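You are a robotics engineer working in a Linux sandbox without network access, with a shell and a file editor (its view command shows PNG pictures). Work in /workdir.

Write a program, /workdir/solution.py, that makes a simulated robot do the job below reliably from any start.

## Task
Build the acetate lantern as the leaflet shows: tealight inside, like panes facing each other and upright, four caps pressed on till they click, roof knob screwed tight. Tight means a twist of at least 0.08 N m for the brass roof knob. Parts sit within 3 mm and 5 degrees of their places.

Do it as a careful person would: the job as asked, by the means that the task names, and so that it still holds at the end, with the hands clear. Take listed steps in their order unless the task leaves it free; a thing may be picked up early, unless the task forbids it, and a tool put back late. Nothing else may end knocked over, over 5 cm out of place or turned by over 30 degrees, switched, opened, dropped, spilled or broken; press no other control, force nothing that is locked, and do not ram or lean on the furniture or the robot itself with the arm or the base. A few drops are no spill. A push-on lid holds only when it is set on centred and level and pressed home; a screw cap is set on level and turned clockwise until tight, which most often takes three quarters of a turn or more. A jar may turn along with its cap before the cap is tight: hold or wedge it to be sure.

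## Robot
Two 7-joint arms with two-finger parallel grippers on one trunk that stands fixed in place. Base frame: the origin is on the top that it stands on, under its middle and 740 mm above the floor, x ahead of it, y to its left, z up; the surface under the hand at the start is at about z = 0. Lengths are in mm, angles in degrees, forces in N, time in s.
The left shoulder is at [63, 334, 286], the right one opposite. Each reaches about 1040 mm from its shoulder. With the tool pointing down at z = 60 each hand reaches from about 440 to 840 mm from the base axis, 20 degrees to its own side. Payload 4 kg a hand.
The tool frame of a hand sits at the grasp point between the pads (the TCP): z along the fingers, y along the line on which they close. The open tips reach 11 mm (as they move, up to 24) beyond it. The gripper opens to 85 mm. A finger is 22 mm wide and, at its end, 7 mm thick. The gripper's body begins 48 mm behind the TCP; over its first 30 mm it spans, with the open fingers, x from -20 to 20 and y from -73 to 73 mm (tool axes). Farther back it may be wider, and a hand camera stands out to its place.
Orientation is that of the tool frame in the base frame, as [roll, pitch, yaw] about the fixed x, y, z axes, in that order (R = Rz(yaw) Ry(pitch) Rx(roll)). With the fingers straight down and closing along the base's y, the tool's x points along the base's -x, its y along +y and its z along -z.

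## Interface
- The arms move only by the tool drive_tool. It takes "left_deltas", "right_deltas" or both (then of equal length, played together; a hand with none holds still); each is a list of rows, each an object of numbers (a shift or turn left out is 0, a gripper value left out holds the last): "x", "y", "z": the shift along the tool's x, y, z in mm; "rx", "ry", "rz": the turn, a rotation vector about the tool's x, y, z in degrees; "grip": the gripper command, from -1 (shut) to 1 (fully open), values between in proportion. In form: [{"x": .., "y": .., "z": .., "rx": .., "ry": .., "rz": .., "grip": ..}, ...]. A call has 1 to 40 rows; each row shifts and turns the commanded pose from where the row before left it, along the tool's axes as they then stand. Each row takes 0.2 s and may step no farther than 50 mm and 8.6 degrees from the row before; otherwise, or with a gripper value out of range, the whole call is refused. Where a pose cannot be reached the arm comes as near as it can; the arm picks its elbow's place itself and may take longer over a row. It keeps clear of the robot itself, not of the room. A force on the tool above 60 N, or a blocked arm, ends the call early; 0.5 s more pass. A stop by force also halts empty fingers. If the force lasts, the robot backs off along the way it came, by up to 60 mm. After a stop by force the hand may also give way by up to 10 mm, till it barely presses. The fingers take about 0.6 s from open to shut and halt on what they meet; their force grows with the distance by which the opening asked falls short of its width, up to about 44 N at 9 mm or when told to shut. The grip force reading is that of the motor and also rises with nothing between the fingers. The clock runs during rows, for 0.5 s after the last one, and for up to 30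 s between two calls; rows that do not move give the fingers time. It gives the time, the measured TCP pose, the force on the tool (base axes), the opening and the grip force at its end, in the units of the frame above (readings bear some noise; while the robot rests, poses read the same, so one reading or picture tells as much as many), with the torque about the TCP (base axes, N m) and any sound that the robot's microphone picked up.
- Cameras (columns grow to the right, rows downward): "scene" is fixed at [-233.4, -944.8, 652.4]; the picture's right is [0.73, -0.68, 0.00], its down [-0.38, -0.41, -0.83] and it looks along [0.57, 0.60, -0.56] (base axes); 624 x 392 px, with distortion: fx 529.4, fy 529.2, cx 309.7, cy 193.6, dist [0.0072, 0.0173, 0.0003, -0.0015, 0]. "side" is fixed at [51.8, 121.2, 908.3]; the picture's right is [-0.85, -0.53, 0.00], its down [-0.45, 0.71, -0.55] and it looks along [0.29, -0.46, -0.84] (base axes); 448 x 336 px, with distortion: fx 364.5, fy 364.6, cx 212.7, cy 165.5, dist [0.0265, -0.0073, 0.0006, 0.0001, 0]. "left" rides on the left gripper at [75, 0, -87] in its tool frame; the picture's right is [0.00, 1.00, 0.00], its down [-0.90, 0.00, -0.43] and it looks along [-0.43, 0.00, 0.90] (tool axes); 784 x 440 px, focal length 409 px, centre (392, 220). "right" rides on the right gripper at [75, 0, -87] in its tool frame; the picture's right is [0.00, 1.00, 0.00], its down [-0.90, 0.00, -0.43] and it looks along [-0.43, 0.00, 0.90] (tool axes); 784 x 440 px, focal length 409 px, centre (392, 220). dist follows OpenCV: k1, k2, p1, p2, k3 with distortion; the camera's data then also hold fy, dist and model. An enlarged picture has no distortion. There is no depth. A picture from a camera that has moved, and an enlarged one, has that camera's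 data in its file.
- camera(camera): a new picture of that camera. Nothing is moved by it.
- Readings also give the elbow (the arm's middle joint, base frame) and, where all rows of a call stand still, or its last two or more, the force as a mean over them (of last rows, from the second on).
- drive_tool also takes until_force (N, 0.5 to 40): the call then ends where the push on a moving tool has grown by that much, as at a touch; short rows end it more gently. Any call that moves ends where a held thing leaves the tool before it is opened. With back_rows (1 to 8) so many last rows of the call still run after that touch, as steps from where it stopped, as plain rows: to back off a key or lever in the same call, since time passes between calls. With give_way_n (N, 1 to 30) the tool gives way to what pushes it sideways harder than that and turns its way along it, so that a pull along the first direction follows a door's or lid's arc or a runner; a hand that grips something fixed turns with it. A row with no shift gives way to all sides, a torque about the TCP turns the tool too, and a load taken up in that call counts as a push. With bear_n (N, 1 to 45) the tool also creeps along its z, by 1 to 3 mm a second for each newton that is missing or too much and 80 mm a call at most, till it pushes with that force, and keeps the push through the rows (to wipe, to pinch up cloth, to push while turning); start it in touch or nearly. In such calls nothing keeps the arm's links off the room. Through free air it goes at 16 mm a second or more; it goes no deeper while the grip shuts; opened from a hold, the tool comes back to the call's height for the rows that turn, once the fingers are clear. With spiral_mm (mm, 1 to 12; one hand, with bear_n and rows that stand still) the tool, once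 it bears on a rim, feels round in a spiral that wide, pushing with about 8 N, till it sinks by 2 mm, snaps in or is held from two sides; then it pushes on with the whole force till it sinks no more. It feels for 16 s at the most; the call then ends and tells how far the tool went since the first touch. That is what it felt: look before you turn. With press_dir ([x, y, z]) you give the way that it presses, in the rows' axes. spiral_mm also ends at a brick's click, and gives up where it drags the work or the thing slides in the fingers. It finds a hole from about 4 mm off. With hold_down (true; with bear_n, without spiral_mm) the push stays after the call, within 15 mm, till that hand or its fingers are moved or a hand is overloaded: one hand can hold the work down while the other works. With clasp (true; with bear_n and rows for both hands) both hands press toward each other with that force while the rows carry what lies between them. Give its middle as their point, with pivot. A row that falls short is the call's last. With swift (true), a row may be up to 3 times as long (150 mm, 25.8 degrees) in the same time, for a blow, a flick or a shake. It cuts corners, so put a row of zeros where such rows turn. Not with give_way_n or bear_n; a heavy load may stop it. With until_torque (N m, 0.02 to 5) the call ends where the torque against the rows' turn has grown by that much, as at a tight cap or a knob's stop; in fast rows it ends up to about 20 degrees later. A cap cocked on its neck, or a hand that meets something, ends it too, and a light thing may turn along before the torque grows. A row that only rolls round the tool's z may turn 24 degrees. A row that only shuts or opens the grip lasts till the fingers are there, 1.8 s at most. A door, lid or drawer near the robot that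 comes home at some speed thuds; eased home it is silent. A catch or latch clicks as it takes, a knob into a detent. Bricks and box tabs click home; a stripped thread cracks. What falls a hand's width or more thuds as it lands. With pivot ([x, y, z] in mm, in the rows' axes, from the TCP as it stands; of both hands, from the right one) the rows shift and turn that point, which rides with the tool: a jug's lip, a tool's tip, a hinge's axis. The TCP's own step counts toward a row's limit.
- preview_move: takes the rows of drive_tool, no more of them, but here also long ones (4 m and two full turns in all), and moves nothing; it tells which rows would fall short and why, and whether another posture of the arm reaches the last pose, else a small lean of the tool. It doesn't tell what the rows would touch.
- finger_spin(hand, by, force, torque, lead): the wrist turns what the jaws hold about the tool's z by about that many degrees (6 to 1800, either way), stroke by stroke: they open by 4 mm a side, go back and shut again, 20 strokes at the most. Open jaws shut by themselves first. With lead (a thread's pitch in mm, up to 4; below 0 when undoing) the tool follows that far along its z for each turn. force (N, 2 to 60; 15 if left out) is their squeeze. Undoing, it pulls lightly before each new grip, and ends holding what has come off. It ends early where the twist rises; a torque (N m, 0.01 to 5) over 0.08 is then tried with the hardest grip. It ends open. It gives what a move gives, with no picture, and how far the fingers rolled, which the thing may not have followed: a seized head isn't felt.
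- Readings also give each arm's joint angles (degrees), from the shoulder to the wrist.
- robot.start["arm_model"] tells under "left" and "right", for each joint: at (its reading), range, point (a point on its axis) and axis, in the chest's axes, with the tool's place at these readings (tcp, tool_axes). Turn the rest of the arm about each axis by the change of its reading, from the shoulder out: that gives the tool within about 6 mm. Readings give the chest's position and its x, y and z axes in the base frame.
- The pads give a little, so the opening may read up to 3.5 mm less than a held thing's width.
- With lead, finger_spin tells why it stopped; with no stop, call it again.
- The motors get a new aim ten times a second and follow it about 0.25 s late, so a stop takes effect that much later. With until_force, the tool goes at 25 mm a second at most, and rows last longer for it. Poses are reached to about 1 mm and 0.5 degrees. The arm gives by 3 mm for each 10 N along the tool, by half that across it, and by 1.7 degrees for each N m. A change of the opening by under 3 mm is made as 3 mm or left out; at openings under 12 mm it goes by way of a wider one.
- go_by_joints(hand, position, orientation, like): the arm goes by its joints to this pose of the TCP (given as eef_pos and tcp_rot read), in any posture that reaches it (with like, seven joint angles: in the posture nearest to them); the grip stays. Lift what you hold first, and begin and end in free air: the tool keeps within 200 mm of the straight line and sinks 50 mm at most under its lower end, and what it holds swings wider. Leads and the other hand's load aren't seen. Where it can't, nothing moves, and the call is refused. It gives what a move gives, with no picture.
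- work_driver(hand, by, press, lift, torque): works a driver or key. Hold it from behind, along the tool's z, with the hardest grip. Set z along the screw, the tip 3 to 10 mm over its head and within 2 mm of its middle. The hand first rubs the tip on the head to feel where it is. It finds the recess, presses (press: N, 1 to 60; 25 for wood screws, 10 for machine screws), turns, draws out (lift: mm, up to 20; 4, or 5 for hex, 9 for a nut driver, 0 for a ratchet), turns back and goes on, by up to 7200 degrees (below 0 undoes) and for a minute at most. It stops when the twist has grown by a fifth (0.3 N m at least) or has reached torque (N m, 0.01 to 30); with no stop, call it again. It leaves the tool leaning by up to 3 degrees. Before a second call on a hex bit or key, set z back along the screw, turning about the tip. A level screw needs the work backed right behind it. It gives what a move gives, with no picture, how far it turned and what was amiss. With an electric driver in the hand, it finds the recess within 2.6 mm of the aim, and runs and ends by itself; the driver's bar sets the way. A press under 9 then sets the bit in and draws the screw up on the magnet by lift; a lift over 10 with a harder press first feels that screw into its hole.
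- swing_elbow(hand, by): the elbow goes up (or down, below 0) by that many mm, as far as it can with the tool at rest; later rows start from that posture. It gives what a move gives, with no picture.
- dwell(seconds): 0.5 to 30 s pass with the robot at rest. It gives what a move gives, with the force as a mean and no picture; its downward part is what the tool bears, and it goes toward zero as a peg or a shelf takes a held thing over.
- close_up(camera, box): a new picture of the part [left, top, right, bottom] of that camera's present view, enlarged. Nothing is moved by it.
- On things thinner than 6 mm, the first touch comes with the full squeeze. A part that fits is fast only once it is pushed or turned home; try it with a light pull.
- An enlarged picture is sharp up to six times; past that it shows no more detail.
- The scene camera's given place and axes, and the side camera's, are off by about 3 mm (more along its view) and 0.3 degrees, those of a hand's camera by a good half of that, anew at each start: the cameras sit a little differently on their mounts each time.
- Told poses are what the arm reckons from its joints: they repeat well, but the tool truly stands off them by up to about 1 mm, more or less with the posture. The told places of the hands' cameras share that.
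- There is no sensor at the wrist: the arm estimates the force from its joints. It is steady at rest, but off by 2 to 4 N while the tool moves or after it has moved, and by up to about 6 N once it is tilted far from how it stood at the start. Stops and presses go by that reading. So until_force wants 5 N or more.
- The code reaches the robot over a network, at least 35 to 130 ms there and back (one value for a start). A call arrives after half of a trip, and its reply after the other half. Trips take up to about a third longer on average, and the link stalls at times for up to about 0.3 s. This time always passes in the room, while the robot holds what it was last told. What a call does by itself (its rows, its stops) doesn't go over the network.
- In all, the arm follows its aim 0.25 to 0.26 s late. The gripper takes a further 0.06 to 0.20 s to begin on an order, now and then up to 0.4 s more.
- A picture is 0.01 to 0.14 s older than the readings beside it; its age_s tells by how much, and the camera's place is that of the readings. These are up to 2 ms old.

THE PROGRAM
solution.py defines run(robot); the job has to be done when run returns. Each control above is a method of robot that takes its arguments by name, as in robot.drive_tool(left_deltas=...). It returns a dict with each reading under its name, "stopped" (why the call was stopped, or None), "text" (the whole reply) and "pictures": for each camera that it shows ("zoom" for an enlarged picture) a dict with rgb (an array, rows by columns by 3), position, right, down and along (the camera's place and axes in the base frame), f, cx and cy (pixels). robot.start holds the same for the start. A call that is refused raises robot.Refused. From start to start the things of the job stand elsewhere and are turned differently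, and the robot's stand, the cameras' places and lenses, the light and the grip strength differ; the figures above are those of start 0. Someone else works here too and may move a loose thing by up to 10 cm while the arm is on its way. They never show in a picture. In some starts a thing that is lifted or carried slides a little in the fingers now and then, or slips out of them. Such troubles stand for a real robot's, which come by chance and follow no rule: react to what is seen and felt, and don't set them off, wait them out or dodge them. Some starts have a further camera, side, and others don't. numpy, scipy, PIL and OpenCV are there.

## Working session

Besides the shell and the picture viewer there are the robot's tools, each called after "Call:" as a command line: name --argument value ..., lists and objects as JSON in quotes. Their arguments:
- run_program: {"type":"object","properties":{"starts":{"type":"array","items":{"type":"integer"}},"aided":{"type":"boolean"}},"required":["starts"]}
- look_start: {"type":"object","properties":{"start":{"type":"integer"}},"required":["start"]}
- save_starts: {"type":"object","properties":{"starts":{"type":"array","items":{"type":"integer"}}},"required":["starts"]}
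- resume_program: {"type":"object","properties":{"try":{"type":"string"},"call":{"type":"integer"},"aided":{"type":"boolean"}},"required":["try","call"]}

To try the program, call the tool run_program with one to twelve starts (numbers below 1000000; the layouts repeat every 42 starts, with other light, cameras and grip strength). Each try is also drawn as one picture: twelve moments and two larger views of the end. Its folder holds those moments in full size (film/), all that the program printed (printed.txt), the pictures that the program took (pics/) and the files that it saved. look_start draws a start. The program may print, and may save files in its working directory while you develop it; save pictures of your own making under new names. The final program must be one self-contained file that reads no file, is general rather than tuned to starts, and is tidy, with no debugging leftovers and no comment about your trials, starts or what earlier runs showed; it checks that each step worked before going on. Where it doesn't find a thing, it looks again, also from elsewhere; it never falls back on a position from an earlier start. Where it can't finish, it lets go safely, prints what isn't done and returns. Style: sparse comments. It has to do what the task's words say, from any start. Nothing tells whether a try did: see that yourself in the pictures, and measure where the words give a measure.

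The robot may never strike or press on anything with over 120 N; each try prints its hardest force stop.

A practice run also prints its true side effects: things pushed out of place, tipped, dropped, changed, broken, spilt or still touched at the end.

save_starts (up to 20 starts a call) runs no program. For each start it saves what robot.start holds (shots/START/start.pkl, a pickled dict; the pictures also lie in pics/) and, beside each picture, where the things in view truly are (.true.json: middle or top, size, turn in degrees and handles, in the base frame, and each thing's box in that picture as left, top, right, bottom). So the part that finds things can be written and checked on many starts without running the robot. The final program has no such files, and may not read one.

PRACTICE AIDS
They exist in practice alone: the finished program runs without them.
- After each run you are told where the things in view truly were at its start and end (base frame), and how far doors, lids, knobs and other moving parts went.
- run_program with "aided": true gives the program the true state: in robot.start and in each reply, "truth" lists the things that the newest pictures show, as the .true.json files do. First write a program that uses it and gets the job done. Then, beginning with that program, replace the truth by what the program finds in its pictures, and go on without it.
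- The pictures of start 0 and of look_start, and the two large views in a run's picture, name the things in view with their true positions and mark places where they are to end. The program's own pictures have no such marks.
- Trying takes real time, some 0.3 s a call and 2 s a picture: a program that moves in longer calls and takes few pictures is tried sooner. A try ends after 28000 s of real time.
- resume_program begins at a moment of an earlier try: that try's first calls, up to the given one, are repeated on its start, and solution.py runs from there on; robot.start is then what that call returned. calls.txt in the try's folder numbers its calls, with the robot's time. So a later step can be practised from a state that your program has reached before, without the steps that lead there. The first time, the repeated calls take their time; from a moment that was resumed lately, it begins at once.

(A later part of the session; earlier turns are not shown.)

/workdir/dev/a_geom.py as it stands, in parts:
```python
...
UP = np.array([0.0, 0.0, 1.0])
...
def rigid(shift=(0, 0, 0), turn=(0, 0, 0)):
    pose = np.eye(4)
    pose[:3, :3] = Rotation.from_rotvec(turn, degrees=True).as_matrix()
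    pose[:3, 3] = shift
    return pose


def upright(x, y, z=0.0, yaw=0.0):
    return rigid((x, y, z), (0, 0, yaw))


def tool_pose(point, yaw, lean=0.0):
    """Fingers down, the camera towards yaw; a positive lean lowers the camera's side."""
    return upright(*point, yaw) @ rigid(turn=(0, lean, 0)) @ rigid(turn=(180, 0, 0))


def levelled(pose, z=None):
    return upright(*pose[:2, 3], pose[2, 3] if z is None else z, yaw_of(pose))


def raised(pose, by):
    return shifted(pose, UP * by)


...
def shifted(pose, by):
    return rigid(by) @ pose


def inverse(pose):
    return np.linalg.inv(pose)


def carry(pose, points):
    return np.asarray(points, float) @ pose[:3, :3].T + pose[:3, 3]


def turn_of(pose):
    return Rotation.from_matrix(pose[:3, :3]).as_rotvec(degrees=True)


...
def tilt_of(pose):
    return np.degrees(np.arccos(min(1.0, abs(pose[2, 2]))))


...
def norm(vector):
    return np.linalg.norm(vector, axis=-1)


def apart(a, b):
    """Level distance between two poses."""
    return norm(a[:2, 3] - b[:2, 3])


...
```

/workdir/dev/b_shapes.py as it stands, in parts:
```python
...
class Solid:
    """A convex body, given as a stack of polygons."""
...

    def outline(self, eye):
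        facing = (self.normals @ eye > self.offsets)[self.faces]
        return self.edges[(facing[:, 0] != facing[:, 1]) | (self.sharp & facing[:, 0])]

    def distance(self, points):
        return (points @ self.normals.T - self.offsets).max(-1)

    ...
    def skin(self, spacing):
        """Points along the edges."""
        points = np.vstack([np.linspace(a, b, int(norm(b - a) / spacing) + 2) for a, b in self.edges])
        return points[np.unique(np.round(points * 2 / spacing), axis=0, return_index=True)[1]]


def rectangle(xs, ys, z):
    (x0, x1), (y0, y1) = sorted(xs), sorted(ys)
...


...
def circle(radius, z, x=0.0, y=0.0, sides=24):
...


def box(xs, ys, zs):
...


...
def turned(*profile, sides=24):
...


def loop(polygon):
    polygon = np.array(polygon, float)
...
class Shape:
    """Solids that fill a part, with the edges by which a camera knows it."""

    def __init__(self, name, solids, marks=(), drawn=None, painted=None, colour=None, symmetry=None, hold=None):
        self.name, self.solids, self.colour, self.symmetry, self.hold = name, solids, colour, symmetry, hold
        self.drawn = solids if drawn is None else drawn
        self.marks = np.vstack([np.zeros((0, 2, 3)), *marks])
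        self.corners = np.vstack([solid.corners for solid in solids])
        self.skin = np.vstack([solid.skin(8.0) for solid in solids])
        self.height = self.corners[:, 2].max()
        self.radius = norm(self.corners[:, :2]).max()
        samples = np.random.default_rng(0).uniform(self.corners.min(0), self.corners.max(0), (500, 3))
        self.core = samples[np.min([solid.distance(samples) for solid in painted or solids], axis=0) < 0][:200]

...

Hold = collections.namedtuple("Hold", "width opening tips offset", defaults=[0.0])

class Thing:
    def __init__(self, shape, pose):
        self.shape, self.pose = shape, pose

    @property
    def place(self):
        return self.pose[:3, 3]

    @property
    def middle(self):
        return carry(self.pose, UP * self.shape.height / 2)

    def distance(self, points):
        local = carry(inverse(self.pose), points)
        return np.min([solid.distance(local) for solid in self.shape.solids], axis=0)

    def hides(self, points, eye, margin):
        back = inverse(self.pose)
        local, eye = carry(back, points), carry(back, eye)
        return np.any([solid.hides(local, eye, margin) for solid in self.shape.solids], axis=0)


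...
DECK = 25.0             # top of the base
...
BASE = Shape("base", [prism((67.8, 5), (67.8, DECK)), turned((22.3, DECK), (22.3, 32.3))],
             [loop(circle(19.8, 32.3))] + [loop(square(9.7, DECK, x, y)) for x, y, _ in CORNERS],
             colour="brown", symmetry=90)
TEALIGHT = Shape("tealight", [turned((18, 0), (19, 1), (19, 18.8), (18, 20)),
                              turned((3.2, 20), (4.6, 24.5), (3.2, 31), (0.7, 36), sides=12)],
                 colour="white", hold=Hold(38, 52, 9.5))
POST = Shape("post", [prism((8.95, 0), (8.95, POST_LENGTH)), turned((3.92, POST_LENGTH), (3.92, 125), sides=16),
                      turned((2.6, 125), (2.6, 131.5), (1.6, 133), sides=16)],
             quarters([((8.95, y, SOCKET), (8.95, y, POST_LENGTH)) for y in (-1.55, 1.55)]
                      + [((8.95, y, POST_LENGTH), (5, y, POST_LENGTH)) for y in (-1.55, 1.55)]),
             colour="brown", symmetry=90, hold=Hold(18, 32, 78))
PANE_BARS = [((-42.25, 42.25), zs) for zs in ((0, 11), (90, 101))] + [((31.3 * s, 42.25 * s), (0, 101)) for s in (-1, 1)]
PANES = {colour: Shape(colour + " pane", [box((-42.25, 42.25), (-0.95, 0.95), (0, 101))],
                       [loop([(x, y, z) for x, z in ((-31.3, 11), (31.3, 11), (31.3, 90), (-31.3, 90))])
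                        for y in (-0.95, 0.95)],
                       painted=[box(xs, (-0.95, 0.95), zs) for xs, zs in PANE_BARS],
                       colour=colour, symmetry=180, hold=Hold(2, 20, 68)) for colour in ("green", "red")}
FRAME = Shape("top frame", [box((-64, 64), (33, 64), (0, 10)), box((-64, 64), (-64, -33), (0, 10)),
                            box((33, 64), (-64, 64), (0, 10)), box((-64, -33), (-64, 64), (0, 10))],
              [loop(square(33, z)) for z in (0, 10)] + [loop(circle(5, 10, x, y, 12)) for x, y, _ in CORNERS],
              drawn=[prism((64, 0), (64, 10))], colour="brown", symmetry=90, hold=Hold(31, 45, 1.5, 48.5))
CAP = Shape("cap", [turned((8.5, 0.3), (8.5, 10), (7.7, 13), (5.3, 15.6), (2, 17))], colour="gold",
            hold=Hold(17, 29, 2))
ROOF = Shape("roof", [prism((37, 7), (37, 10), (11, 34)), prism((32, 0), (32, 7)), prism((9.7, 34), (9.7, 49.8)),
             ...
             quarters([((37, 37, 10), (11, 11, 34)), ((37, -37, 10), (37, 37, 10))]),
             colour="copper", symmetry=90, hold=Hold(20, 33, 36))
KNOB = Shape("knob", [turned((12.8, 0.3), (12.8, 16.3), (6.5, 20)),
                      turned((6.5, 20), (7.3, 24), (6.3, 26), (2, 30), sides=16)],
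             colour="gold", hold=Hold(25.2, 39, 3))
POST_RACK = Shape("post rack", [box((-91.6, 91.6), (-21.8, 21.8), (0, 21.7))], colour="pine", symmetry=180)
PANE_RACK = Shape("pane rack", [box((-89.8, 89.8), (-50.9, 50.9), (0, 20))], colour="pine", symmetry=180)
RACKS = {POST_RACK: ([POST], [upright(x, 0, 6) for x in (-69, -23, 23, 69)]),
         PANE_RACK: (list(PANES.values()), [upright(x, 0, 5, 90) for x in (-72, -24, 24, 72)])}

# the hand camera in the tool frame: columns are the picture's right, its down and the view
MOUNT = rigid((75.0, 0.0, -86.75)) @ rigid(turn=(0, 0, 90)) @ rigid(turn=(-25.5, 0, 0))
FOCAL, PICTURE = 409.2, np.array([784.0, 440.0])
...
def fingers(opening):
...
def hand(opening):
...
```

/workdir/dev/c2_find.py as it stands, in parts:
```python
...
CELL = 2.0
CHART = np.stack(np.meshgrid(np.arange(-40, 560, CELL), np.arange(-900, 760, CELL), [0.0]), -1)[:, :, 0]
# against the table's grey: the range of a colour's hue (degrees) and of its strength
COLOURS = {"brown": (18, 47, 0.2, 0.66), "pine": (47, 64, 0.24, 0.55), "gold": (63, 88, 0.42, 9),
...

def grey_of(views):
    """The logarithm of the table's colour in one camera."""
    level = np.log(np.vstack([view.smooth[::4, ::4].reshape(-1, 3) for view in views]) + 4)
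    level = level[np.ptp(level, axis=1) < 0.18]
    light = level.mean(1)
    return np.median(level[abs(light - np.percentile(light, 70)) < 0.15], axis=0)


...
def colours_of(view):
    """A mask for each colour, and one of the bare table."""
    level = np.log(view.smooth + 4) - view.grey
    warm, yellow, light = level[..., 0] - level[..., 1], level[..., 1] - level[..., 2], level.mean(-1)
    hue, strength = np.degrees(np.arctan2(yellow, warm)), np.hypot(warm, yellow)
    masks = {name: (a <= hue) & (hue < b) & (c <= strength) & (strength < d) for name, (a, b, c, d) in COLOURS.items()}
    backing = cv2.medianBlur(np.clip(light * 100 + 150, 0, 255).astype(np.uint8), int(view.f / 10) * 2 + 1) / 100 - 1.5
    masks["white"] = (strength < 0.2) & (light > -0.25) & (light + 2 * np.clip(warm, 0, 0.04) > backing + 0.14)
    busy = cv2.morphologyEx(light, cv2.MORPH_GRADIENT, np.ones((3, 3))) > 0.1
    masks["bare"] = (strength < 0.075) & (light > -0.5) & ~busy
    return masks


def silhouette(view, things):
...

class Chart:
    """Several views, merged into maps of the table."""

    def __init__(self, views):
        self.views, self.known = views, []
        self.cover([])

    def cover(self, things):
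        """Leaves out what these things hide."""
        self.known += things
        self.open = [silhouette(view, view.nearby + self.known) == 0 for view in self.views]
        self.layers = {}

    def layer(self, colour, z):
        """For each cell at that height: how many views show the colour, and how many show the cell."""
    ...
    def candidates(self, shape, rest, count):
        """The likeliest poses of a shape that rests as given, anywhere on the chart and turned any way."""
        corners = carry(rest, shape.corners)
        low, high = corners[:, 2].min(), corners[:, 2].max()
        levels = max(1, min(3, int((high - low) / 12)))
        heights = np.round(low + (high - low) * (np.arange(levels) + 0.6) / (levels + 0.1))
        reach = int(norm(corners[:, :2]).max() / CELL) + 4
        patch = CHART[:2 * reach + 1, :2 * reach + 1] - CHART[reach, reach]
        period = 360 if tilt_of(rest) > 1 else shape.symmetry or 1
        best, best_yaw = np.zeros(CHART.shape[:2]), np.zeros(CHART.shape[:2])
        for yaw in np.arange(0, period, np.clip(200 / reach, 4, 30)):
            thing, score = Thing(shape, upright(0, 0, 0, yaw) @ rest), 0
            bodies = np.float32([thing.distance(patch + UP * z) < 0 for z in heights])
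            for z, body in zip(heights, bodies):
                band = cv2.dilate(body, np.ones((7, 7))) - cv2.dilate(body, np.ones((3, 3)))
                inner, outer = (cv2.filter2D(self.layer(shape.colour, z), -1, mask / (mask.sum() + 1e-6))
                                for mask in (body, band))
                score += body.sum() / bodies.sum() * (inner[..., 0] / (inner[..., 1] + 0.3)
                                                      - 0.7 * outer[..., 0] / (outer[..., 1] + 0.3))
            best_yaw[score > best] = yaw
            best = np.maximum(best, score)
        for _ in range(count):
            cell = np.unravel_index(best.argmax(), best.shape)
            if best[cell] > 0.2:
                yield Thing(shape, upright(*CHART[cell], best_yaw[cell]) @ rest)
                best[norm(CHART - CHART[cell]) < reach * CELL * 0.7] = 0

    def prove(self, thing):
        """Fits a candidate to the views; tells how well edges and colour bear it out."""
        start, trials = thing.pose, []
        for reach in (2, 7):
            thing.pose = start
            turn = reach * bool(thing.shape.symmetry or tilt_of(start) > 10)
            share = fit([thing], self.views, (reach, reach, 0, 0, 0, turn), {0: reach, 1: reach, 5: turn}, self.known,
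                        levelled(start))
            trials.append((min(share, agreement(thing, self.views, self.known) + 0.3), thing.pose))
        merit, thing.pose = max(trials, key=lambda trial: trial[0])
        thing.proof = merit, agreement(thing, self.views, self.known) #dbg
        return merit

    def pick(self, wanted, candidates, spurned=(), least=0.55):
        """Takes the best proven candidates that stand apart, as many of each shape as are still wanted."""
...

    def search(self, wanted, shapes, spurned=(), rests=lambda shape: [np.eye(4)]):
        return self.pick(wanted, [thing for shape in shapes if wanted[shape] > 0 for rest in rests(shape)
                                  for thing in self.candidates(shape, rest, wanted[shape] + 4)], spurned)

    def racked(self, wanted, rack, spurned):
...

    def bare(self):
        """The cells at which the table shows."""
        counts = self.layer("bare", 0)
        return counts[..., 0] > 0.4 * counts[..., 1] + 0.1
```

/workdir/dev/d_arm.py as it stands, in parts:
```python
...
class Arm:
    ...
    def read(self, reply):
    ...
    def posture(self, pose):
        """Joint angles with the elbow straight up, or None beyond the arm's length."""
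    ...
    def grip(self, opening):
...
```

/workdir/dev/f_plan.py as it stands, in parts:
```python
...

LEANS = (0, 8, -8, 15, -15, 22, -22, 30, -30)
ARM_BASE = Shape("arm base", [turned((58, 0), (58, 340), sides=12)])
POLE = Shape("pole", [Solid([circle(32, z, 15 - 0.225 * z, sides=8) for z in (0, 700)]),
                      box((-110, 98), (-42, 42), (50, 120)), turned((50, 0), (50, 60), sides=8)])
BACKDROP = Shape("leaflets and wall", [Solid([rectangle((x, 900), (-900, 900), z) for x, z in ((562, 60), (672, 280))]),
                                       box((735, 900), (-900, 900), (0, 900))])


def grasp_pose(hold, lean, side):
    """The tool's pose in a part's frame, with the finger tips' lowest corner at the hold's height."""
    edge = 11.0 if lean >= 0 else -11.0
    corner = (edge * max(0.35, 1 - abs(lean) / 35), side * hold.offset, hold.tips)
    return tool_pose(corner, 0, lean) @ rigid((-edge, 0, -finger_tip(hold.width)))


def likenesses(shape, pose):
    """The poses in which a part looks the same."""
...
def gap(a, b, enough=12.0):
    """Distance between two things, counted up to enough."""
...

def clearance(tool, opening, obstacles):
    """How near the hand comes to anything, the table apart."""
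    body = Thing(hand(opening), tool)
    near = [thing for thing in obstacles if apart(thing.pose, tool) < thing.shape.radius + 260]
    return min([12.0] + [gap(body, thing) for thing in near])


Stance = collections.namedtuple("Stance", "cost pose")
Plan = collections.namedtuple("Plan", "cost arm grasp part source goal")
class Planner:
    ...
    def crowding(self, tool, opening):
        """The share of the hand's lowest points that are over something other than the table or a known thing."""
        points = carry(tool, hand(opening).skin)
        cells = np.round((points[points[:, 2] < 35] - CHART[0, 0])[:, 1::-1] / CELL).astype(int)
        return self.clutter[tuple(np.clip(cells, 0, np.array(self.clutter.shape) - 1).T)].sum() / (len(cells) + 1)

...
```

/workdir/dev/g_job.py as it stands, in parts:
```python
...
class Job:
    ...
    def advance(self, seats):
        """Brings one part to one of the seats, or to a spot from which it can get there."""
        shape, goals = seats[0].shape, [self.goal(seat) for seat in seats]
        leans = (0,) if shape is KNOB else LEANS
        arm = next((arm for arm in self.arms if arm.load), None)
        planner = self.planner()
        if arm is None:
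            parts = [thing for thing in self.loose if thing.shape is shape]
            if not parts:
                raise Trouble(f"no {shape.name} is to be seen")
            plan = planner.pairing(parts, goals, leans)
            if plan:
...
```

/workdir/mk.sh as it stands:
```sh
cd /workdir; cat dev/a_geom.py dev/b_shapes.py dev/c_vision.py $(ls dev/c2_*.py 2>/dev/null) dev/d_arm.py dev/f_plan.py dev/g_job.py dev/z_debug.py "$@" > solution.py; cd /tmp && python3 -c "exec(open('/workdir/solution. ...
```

View /tmp/m.png

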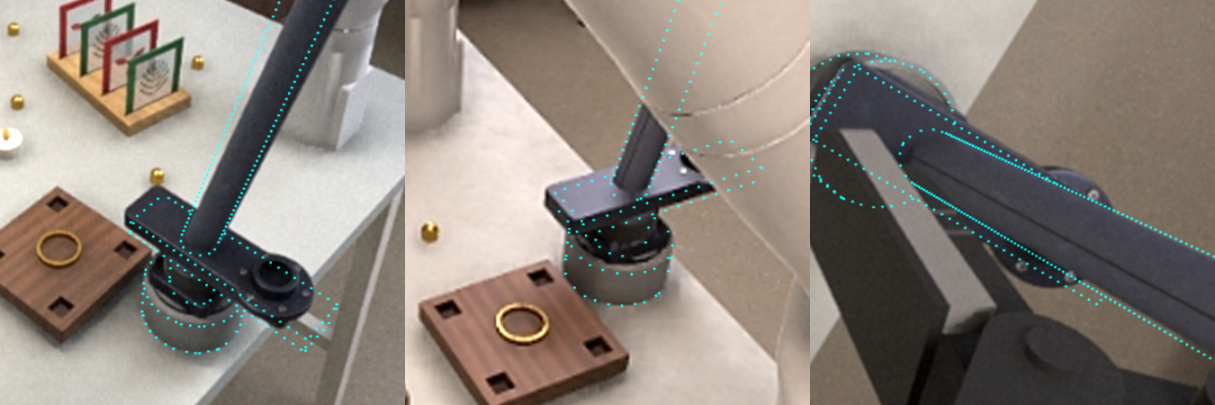

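```bash
cd /workdir && python3 - <<'E'
def sub(f,*pairs):
    s=open(f).read()
    for a,b in pairs:
        assert a in s,(f,a[:60]); s=s.replace(a,b)
    open(f,'w').write(s)
sub('dev/b_shapes.py',
("symmetry=None, hold=None):","symmetry=None, hold=None,\n                 falls=()):"),
("        self.marks = np.vstack(","        self.falls = falls          # the tilts at which it can lie\n        self.marks = np.vstack("),
('''    def outline(self, eye):
        return np.vstack([self.marks]''','''    def lying(self, tilt):
        """The pose in which it lies at that tilt on z = 0, with its waist over the origin."""
        pose = rigid(turn=(0, tilt, 0)) @ upright(0, 0, -self.hold.waist)
        return raised(pose, -carry(pose, self.corners)[:, 2].min())

    def outline(self, eye):
        return np.vstack([self.marks]'''),
('Hold = collections.namedtuple("Hold", "width opening tips offset", defaults=[0.0])',
 '# how a part is gripped: its width there, the opening for the way down, the height of the finger tips,\n# the height at which it is gripped when it has fallen over, and how far the grip is from its axis\nHold = collections.namedtuple("Hold", "width opening tips waist offset", defaults=[0.0, 0.0])'),
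('''    def distance(self, points):
        local = carry(inverse(self.pose), points)''','''    @property
    def corners(self):
        return carry(self.pose, self.shape.corners)

    @property
    def fallen(self):
        return self.pose[2, 2] < 0.9

    def distance(self, points):
        local = carry(inverse(self.pose), points)'''),
('colour="brown", symmetry=90)\nTEAL','colour="brown", symmetry=90, hold=Hold(44.6, 58, 26.5))\nTEAL'),
("hold=Hold(38, 52, 9.5))","hold=Hold(38, 52, 9.5, 10), falls=(90, 140))"),
("hold=Hold(18, 32, 78))","hold=Hold(18, 32, 78, 85), falls=(90,))"),
("Hold(31, 45, 1.5, 48.5)","Hold(31, 45, 1.5, offset=48.5)"),
('(2, 17))], colour="gold",\n            hold=Hold(17, 29, 2))','(2, 17))],\n            [loop(circle(4, 0.3, sides=12))], colour="gold", hold=Hold(17, 29, 2, 7), falls=(90, 125, 160))'),
("hold=Hold(20, 33, 36))","hold=Hold(20, 33, 36, 8.5), falls=(124,))"),
('             colour="gold", hold=Hold(25.2, 39, 3))','             [loop(circle(3.3, 0.3, sides=12))], colour="gold", hold=Hold(25.2, 39, 3, 9), falls=(90, 125))'),
)
sub('dev/c2_find.py',
("np.arange(-40, 560, CELL)","np.arange(-40, 630, CELL)"),
("    backing = cv2.medianBlur(np.clip(light * 100 + 150, 0, 255).astype(np.uint8), int(view.f / 10) * 2 + 1) / 100 - 1.5\n",
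 "    small = cv2.resize(np.clip(light * 100 + 150, 0, 255).astype(np.uint8), None, fx=160 / view.f, fy=160 / view.f)\n    backing = cv2.resize(cv2.medianBlur(small, 33), light.shape[::-1]) / 100 - 1.5\n"),
('''    def cover(self, things):
        """Leaves out what these things hide."""
        self.known += things
        self.open = [silhouette(view, view.nearby + self.known) == 0 for view in self.views]
''','''    def cover(self, things, colour=None):
        """Leaves out what these and the things before them hide, or only those of one colour."""
        self.known += things
        covers = [thing for thing in self.known if colour is None or thing.shape.colour in (colour, None)]
        self.open = [silhouette(view, view.nearby + covers) == 0 for view in self.views]
'''),
("period = 360 if tilt_of(rest) > 1 else","period = 360 if rest[2, 2] < 0.9 else"),
("bool(thing.shape.symmetry or tilt_of(start) > 10)","bool(thing.shape.symmetry or thing.fallen)"),
("self.known,\n                        levelled(start))","self.known,\n                        footing(thing))"),
("        for _ in range(count):\n","        best[CHART[..., 0] > FAR_SIDE] = 0\n        for _ in range(count):\n"),
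("# against the table's grey","FAR_SIDE = 575.0\n# against the table's grey"),
("class Chart:",'''def footing(thing):
    """An upright frame under a thing's waist, turned as the thing is."""
    if not thing.fallen:
        return levelled(thing.pose)
    waist, axis = carry(thing.pose, UP * thing.shape.hold.waist), thing.pose[:3, 2]
    return upright(*waist[:2], thing.corners[:, 2].min(), np.degrees(np.arctan2(axis[1], axis[0])))


def floor_under(point, things):
    """The height of the highest flat top that is under a point."""
    heights = [thing.place[2] + TOPS[thing.shape] for thing in things if thing.shape in TOPS and not thing.fallen
               and thing.distance(np.r_[point[:2], thing.place[2] + TOPS[thing.shape] - 1]) < 0]
    return max([0.0] + heights)


class Chart:'''),
('''    def search(self, wanted, shapes, spurned=(), rests=lambda shape: [np.eye(4)]):
        return self.pick(wanted, [thing for shape in shapes if wanted[shape] > 0 for rest in rests(shape)
                                  for thing in self.candidates(shape, rest, wanted[shape] + 4)], spurned)
''','''    def search(self, wanted, shapes, spurned=()):
        """Things that stand on the table."""
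        return self.pick(wanted, [thing for shape in shapes if wanted[shape] > 0
                                  for thing in self.candidates(shape, np.eye(4), wanted[shape] + 4)], spurned)

    def strays(self, wanted, shape, spurned):
        """Things of a shape that have fallen over or landed on something."""
        self.cover([], shape.colour)
        floors = {0.0} | {round(t.place[2] + TOPS[t.shape]) for t in self.known if t.shape in (BASE, FRAME)}
        candidates = []
        for floor, rest in itertools.product(floors, [np.eye(4), *map(shape.lying, shape.falls)]):
            for thing in self.candidates(shape, raised(rest, floor), wanted[shape] + 3):
                under = floor_under(thing.middle, self.known)
                if abs(under - floor) < 13 and all(other.distance(raised(thing.pose, 0)[:3, 3] * 0 + thing.middle + UP * (under - floor)) > 0 for other in self.known):
                    candidates.append(Thing(shape, raised(thing.pose, under - floor)))
        return self.pick(wanted, candidates, spurned)

    def leaflets(self):
        """Boards that lean back, wherever the table's far side is not bare."""
        counts = self.layer("bare", 0)[:, CHART[0, :, 0] > 530]
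        busy = (counts[..., 0] < 0.5 * counts[..., 1]).sum(1) > 2
        busy |= (counts[..., 1] > 0.5).mean(1) < 0.3
        busy = cv2.morphologyEx(np.pad(busy, 1).astype(np.uint8), cv2.MORPH_CLOSE, np.ones((15, 1))).ravel()
        ends = CHART[0, 0, 1] + CELL * np.flatnonzero(np.diff(np.r_[0, busy[1:-1], 0])).reshape(-1, 2)
        return [leaflet(*ys) for ys in ends if np.ptp(ys) > 60]
'''.replace("raised(thing.pose, 0)[:3, 3] * 0 + ","")),
)
sub('dev/b_shapes.py',
("RACKS = {","TOPS = {BASE: DECK, FRAME: 10.0, POST_RACK: 21.7, PANE_RACK: 20.0}\nRACKS = {"),
("\n# the hand camera in",'''ARM_BASE = Shape("arm base", [turned((58, 0), (58, 340), sides=12)])
POLE = Shape("pole", [Solid([circle(24, z, 26 - 0.26 * z, sides=8) for z in (100, 700)]),
                      box((-130, 76), (-27, 27), (85, 106)), turned((51, 0), (51, 42), (42, 58), sides=12),
                      turned((28, 58), (28, 85), sides=8)])
WALL = Shape("wall", [box((735, 900), (-900, 900), (0, 900))])


def leaflet(y0, y1):
    half = (y1 - y0) / 2
    return Thing(Shape("leaflet", [Solid([rectangle((x, 120), (-half, half), z) for x, z in ((-60, 0), (72, 280))])]),
                 upright(600, y0 + half))


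# the hand camera in'''),
("    solid_skin_placeholder" if False else "[solid.skin(8.0) for solid in solids]","[solid.skin(8.0) for solid in solids]"))
s=open('dev/f_plan.py').read()
a=s.index("LEANS ="); b=s.index("def grasp_pose")
s=s[:a]+"LEANS = (0, 8, -8, 15, -15, 22, -22, 30, -30)\nSTEEP = (38, -38, 46, -46, 54, -54)\n\n\n"+s[b:]
s=s[:s.index("Stance = collections")]+'''def lying_hold(part):
    """How a part that has fallen over is gripped: across its waist, from above."""
    width = 2 * part.shape.corners[:, 1].max()
    waist = carry(part.pose, UP * part.shape.hold.waist)[2] - part.corners[:, 2].min()
    return Hold(width, min(85, width + 16), max(1.5, waist - 12))


Stance = collections.namedtuple("Stance", "cost pose way")
Plan = collections.namedtuple("Plan", "cost arm part hold grasp source goal")


class Planner:
    """Weighs the ways to take parts and set them down among the things as they now stand."""

    def __init__(self, arms, obstacles, clutter, shunned):
        self.arms, self.obstacles, self.clutter, self.shunned = arms, obstacles, clutter, shunned
        self.top = headroom(thing for thing in obstacles if thing.shape.colour)

    def crowding(self, tool, opening):
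        """The share of the hand's lowest points that are over something other than the table or a known thing."""
        points = carry(tool, hand(opening).skin)
        cells = np.round((points[points[:, 2] < 35] - CHART[0, 0])[:, 1::-1] / CELL).astype(int)
        return self.clutter[tuple(np.clip(cells, 0, np.array(self.clutter.shape) - 1).T)].sum() / (len(cells) + 1)

    def stance(self, arm, part, poses, grasp, opening=None, aslant=False):
        """Of a part's poses, the one at which the hand comes down most easily; None if there is none.

        With aslant the hand may also come along its own axis.
        """
        opening = round(opening or part.shape.hold.opening)
        obstacles = [thing for thing in self.obstacles if thing is not part]
        ranked = []
        for pose in poses:
            tool = pose @ grasp
            if arm.slack(tool) < 0 or carry(tool, hand(opening).corners)[:, 2].min() < -0.5:
                continue
            cost = abs(arm.posture(tool)[6]) / 150 + 25 * self.crowding(tool, opening)
            cost += 6 * sum(apart(tool, bad) < 20 and norm(turn_of(inverse(bad) @ tool)) < 18 for bad in self.shunned)
            for way in [UP] + [tool[:3, 2] / tool[2, 2]] * (aslant and tilt_of(tool) > 12):
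                slack = min(arm.slack(tool), arm.slack(shifted(tool, way * max(0, self.top - pose[2, 3]))))
                if slack > 0:
                    ranked.append(Stance(cost + 60 / (slack + 3) + norm(way - UP) * 3, pose, way))
        best = None
        for cost, pose, way in sorted(ranked, key=lambda entry: entry.cost):
            if best and cost > best.cost:
                break
            free = 12.0
            for height in (0, 20, 45, 80, 120, self.top - pose[2, 3]):
                lifted = shifted(pose, way * max(0, height))
                free = min(free, clearance(Thing(hand(opening), lifted @ grasp), obstacles))
                if height > 20:
                    free = min(free, 4 + clearance(Thing(part.shape, lifted), [t for t in obstacles if not t.shape.colour]))
                if free < 1.2:
                    break
            else:
                cost += 8 / free - 8 / 12
                if best is None or cost < best.cost:
                    best = Stance(cost, pose, way)
        return best

    def carries(self, parts, goals, leans=LEANS):
        """For each part and each goal, the easiest way to bring it there with one grip: {(i, j): Plan}."""
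        shape, plans = parts[0].shape, {}
        for lean, arm, side in itertools.product(leans, self.arms, (1, -1) if shape.hold.offset else (0,)):
            effort = abs(lean) / 8 + (0.5 if arm.parked else 0)
            pairs = [(i, j) for i in range(len(parts)) for j in range(len(goals))
                     if (i, j) not in plans or plans[i, j].cost > effort + 3]
            grasp = grasp_pose(shape.hold, lean, side)
            sources = {i: self.stance(arm, parts[i], likenesses(shape, levelled(parts[i].pose)), grasp,
                                      aslant=shape.height < 70) for i in {i for i, _ in pairs}}
            targets = {j: self.stance(arm, parts[0], likenesses(shape, goals[j]), grasp)
                       for j in {j for i, j in pairs if sources[i]}}
            for i, j in pairs:
                if sources[i] and targets[j]:
                    cost = effort + sources[i].cost + targets[j].cost
                    if (i, j) not in plans or cost < plans[i, j].cost:
                        plans[i, j] = Plan(cost, arm, parts[i], shape.hold, grasp, sources[i], j)
        return plans

    def pairing(self, parts, goals):
        """The carry to begin with when every part is to reach a goal of its own; None if none is possible."""
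        plans = self.carries(parts, goals, seat_leans(parts[0].shape))
        costs = [[plans[i, j].cost if (i, j) in plans else 200 for j in range(len(goals))] for i in range(len(parts))]
        chosen = [plans[pair] for pair in zip(*linear_sum_assignment(costs)) if pair in plans]
        return max(chosen, key=lambda plan: plan.cost if plan.cost < 12 else -plan.cost, default=None)

    def spots(self, shape, count=10):
        """Poses on the bare table with room for a part and the fingers, spread over where the arms work well."""
        free = (~self.clutter).astype(np.uint8)
        for thing in self.obstacles:
            free[::2, ::2][thing.distance(CHART[::2, ::2] + UP * 8) < 0] = 0
        room = cv2.distanceTransform(np.pad(free, 1), cv2.DIST_L2, 3)[1:-1, 1:-1] * CELL
        wide = (room > shape.radius + 28) & (CHART[..., 0] < 500)

        def awkwardness(place):
            slacks = [arm.slack(tool_pose(place + UP * 20, np.degrees(np.arctan2(*(place - arm.shoulder)[1::-1]))))
                      for arm in self.arms]
            return abs(place[1]) / 60 - min(max(slacks), 25) - min(room[tuple(cell_of(place))], 110) / 6

        spots = []
        for place in sorted(CHART[::10, ::10][wide[::10, ::10]], key=awkwardness):
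            if len(spots) < count and all(norm(place - other[:3, 3]) > 70 for other in spots):
                spots.append(upright(*place))
        return spots

    def stages(self, shape, goals):
        """Spots from which a part can be brought to one of the goals, the best first."""
        stand_ins = [Thing(shape, spot) for spot in self.spots(shape) if shape not in PANES.values()]
        plans = self.carries(stand_ins, goals, seat_leans(shape)).values() if stand_ins else []
        return [thing.pose for thing in dict.fromkeys(plan.part for plan in sorted(plans, key=lambda p: p.cost))][:6]

    def staging(self, parts, goals):
        """A carry to a spot, for parts that cannot get to their goals with one grip."""
        plans = self.carries(parts, self.stages(parts[0].shape, goals), LEANS + STEEP).values()
        return min(plans, key=lambda plan: plan.cost, default=None)

    def release(self, arm, part, held, opening, spots):
        """Where to let go of a part so that it comes out as near upright as can be: a stance and its tilt."""
        axis = held[:3, 2]
        ideal = -np.degrees(np.arctan2(axis[0], -axis[2]))
        for short in np.arange(0, 1 if part.shape is POST else 101, 10):
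            lean = ideal - np.sign(ideal) * short
            if not -72 < lean < 55:
                continue
            pose = tool_pose((0, 0, 0), 0, lean) @ held
            lowest = carry(pose, part.shape.corners)[:, 2].min()
            floor = min(lowest, carry(pose @ inverse(held), hand(round(opening)).corners)[:, 2].min())
            pose = shifted(pose, -np.r_[carry(pose, UP * part.shape.hold.waist)[:2], floor])
            for spot in spots * bool(lowest - floor < 6):
                poses = [spot @ upright(0, 0, 0, yaw) @ pose for yaw in range(0, 360, 30)]
                if target := self.stance(arm, part, poses, inverse(held), opening):
                    return target, short
        return None, None

    def righting(self, part, spots):
        """The grip on a fallen part by which it can be turned farthest towards upright."""
        hold, frame, plans = lying_hold(part), footing(part), []
        for lean, arm, yaw in itertools.product((0, 15, 30, -15, -30, -45), self.arms, (0, 180)):
            grasp = grasp_pose(hold, lean, 0)
            source = self.stance(arm, part, [frame @ upright(0, 0, 0, yaw)], grasp, hold.opening, aslant=True)
            if source:
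                target, tilt = self.release(arm, part, inverse(source.pose @ grasp) @ part.pose, hold.opening, spots)
                if target:
                    cost = abs(lean) / 8 + source.cost + target.cost + max(0, tilt - 20) / 2 + tilt / 10
                    plans.append(Plan(cost, arm, part, hold, grasp, source, None))
        return min(plans, key=lambda plan: plan.cost, default=None)
'''
s=s.replace('''def clearance(tool, opening, obstacles):
    """How near the hand comes to anything, the table apart."""
    body = Thing(hand(opening), tool)
    near = [thing for thing in obstacles if apart(thing.pose, tool) < thing.shape.radius + 260]
    return min([12.0] + [gap(body, thing) for thing in near])
''','''def clearance(body, obstacles):
    """How near a thing comes to any of the obstacles, counted up to 12 mm."""
    low, high = body.corners.min(0) - 12, body.corners.max(0) + 12
    return min([12.0] + [gap(body, thing) for thing in obstacles
                         if (thing.corners.min(0) < high).all() and (thing.corners.max(0) > low).all()])


def headroom(things):
    """A height at which a load passes over these things, even if it has slid in the fingers."""
    return 25 + max([60.0] + [thing.corners[:, 2].max() for thing in things])


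def seat_leans(shape):
    """The leans of the hand with which a part can be fitted; the knob is turned about the hand's axis."""
    return (0,) if shape in (KNOB, BASE) else LEANS
''').replace("def seat_leans(shape)","def seat_leans(shape)").replace("(0,) if shape in (KNOB, BASE)","(0,) if shape is KNOB")
s=s.replace('''        cells = np.round((points[points[:, 2] < 35] - CHART[0, 0])[:, 1::-1] / CELL).astype(int)
        return self.clutter[tuple(np.clip(cells, 0, np.array(self.clutter.shape) - 1).T)].sum() / (len(cells) + 1)''','''        cells = cell_of(points[points[:, 2] < 35])
        return self.clutter[tuple(cells.T)].sum() / (len(cells) + 1)''')
open('dev/f_plan.py','w').write(s)
sub('dev/c2_find.py',("def grey_of(",'''def cell_of(points):
    return np.clip(np.round((points - CHART[0, 0])[..., 1::-1] / CELL), 0, np.array(CHART.shape[:2]) - 1).astype(int)


def grey_of('''),
('''    def bare(self):
        """The cells at which the table shows."""
        counts = self.layer("bare", 0)
        return counts[..., 0] > 0.4 * counts[..., 1] + 0.1
''','''    def clutter(self):
        """The cells at which neither the table nor a known thing shows."""
        counts = self.layer("bare", 0)
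        unknown = counts[..., 0] < 0.4 * counts[..., 1] + 0.1
        for thing in self.known:
            unknown &= norm((CHART - thing.middle)[..., :2]) > (thing.shape.radius + 8) * bool(thing.shape.colour)
        return unknown
'''))
E
grep -n "def take\b" dev/g_job.py
```

```text
207:    def take(self, plan):
```

```bash
cd /workdir && grep -n "    def \|^class \|^def " dev/g_job.py | tr '\n' ' ' | cut -c1-1500; grep -c "def righting" dev/f_plan.py; grep -c "def strays" dev/c2_find.py
```

```text
22:def crown(thing, depth=21): 28:def around(points, margin): 32:class Job: 33:    def __init__(self, robot): 41:    def things(self, *but): 44:    def top(self): 48:    def planner(self): 51:    def open_seats(self): 56:    def travel(self, arm, pose, opening=None): 62:    def swing(self, arm, pose, opening=None): 64:        def aloft(tool): 76:    def park(self, arm): 80:    def unfold(self): 89:    def survey(self): 110:    def take_stock(self, chart): 125:    def find_base(self, chart): 144:    def base_moves(self, chart): 152:    def find_lantern(self, view, others=()): 160:    def find_load(self, arm, view, doubt_z): 176:    def vantage(self, arm, hover, guides): 191:    def goal(self, seat): 207:    def take(self, plan): 241:    def let_go(self, arm): 247:    def set_down(self, arm, pose): 257:    def put(self, arm, seat, target): 261:        def tool(height, aside=(0, 0)): 264:        def height(): 267:        def off(): return ps(inverse(self.goal(seat) @ likeness) @ arm.pose @ arm.held) #dbg 327:    def screw(self, arm, goal): 336:    def advance(self, seats): 368:    def withdraw(self): 378:    def build(self): 396:def run(robot): 
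1
1
```

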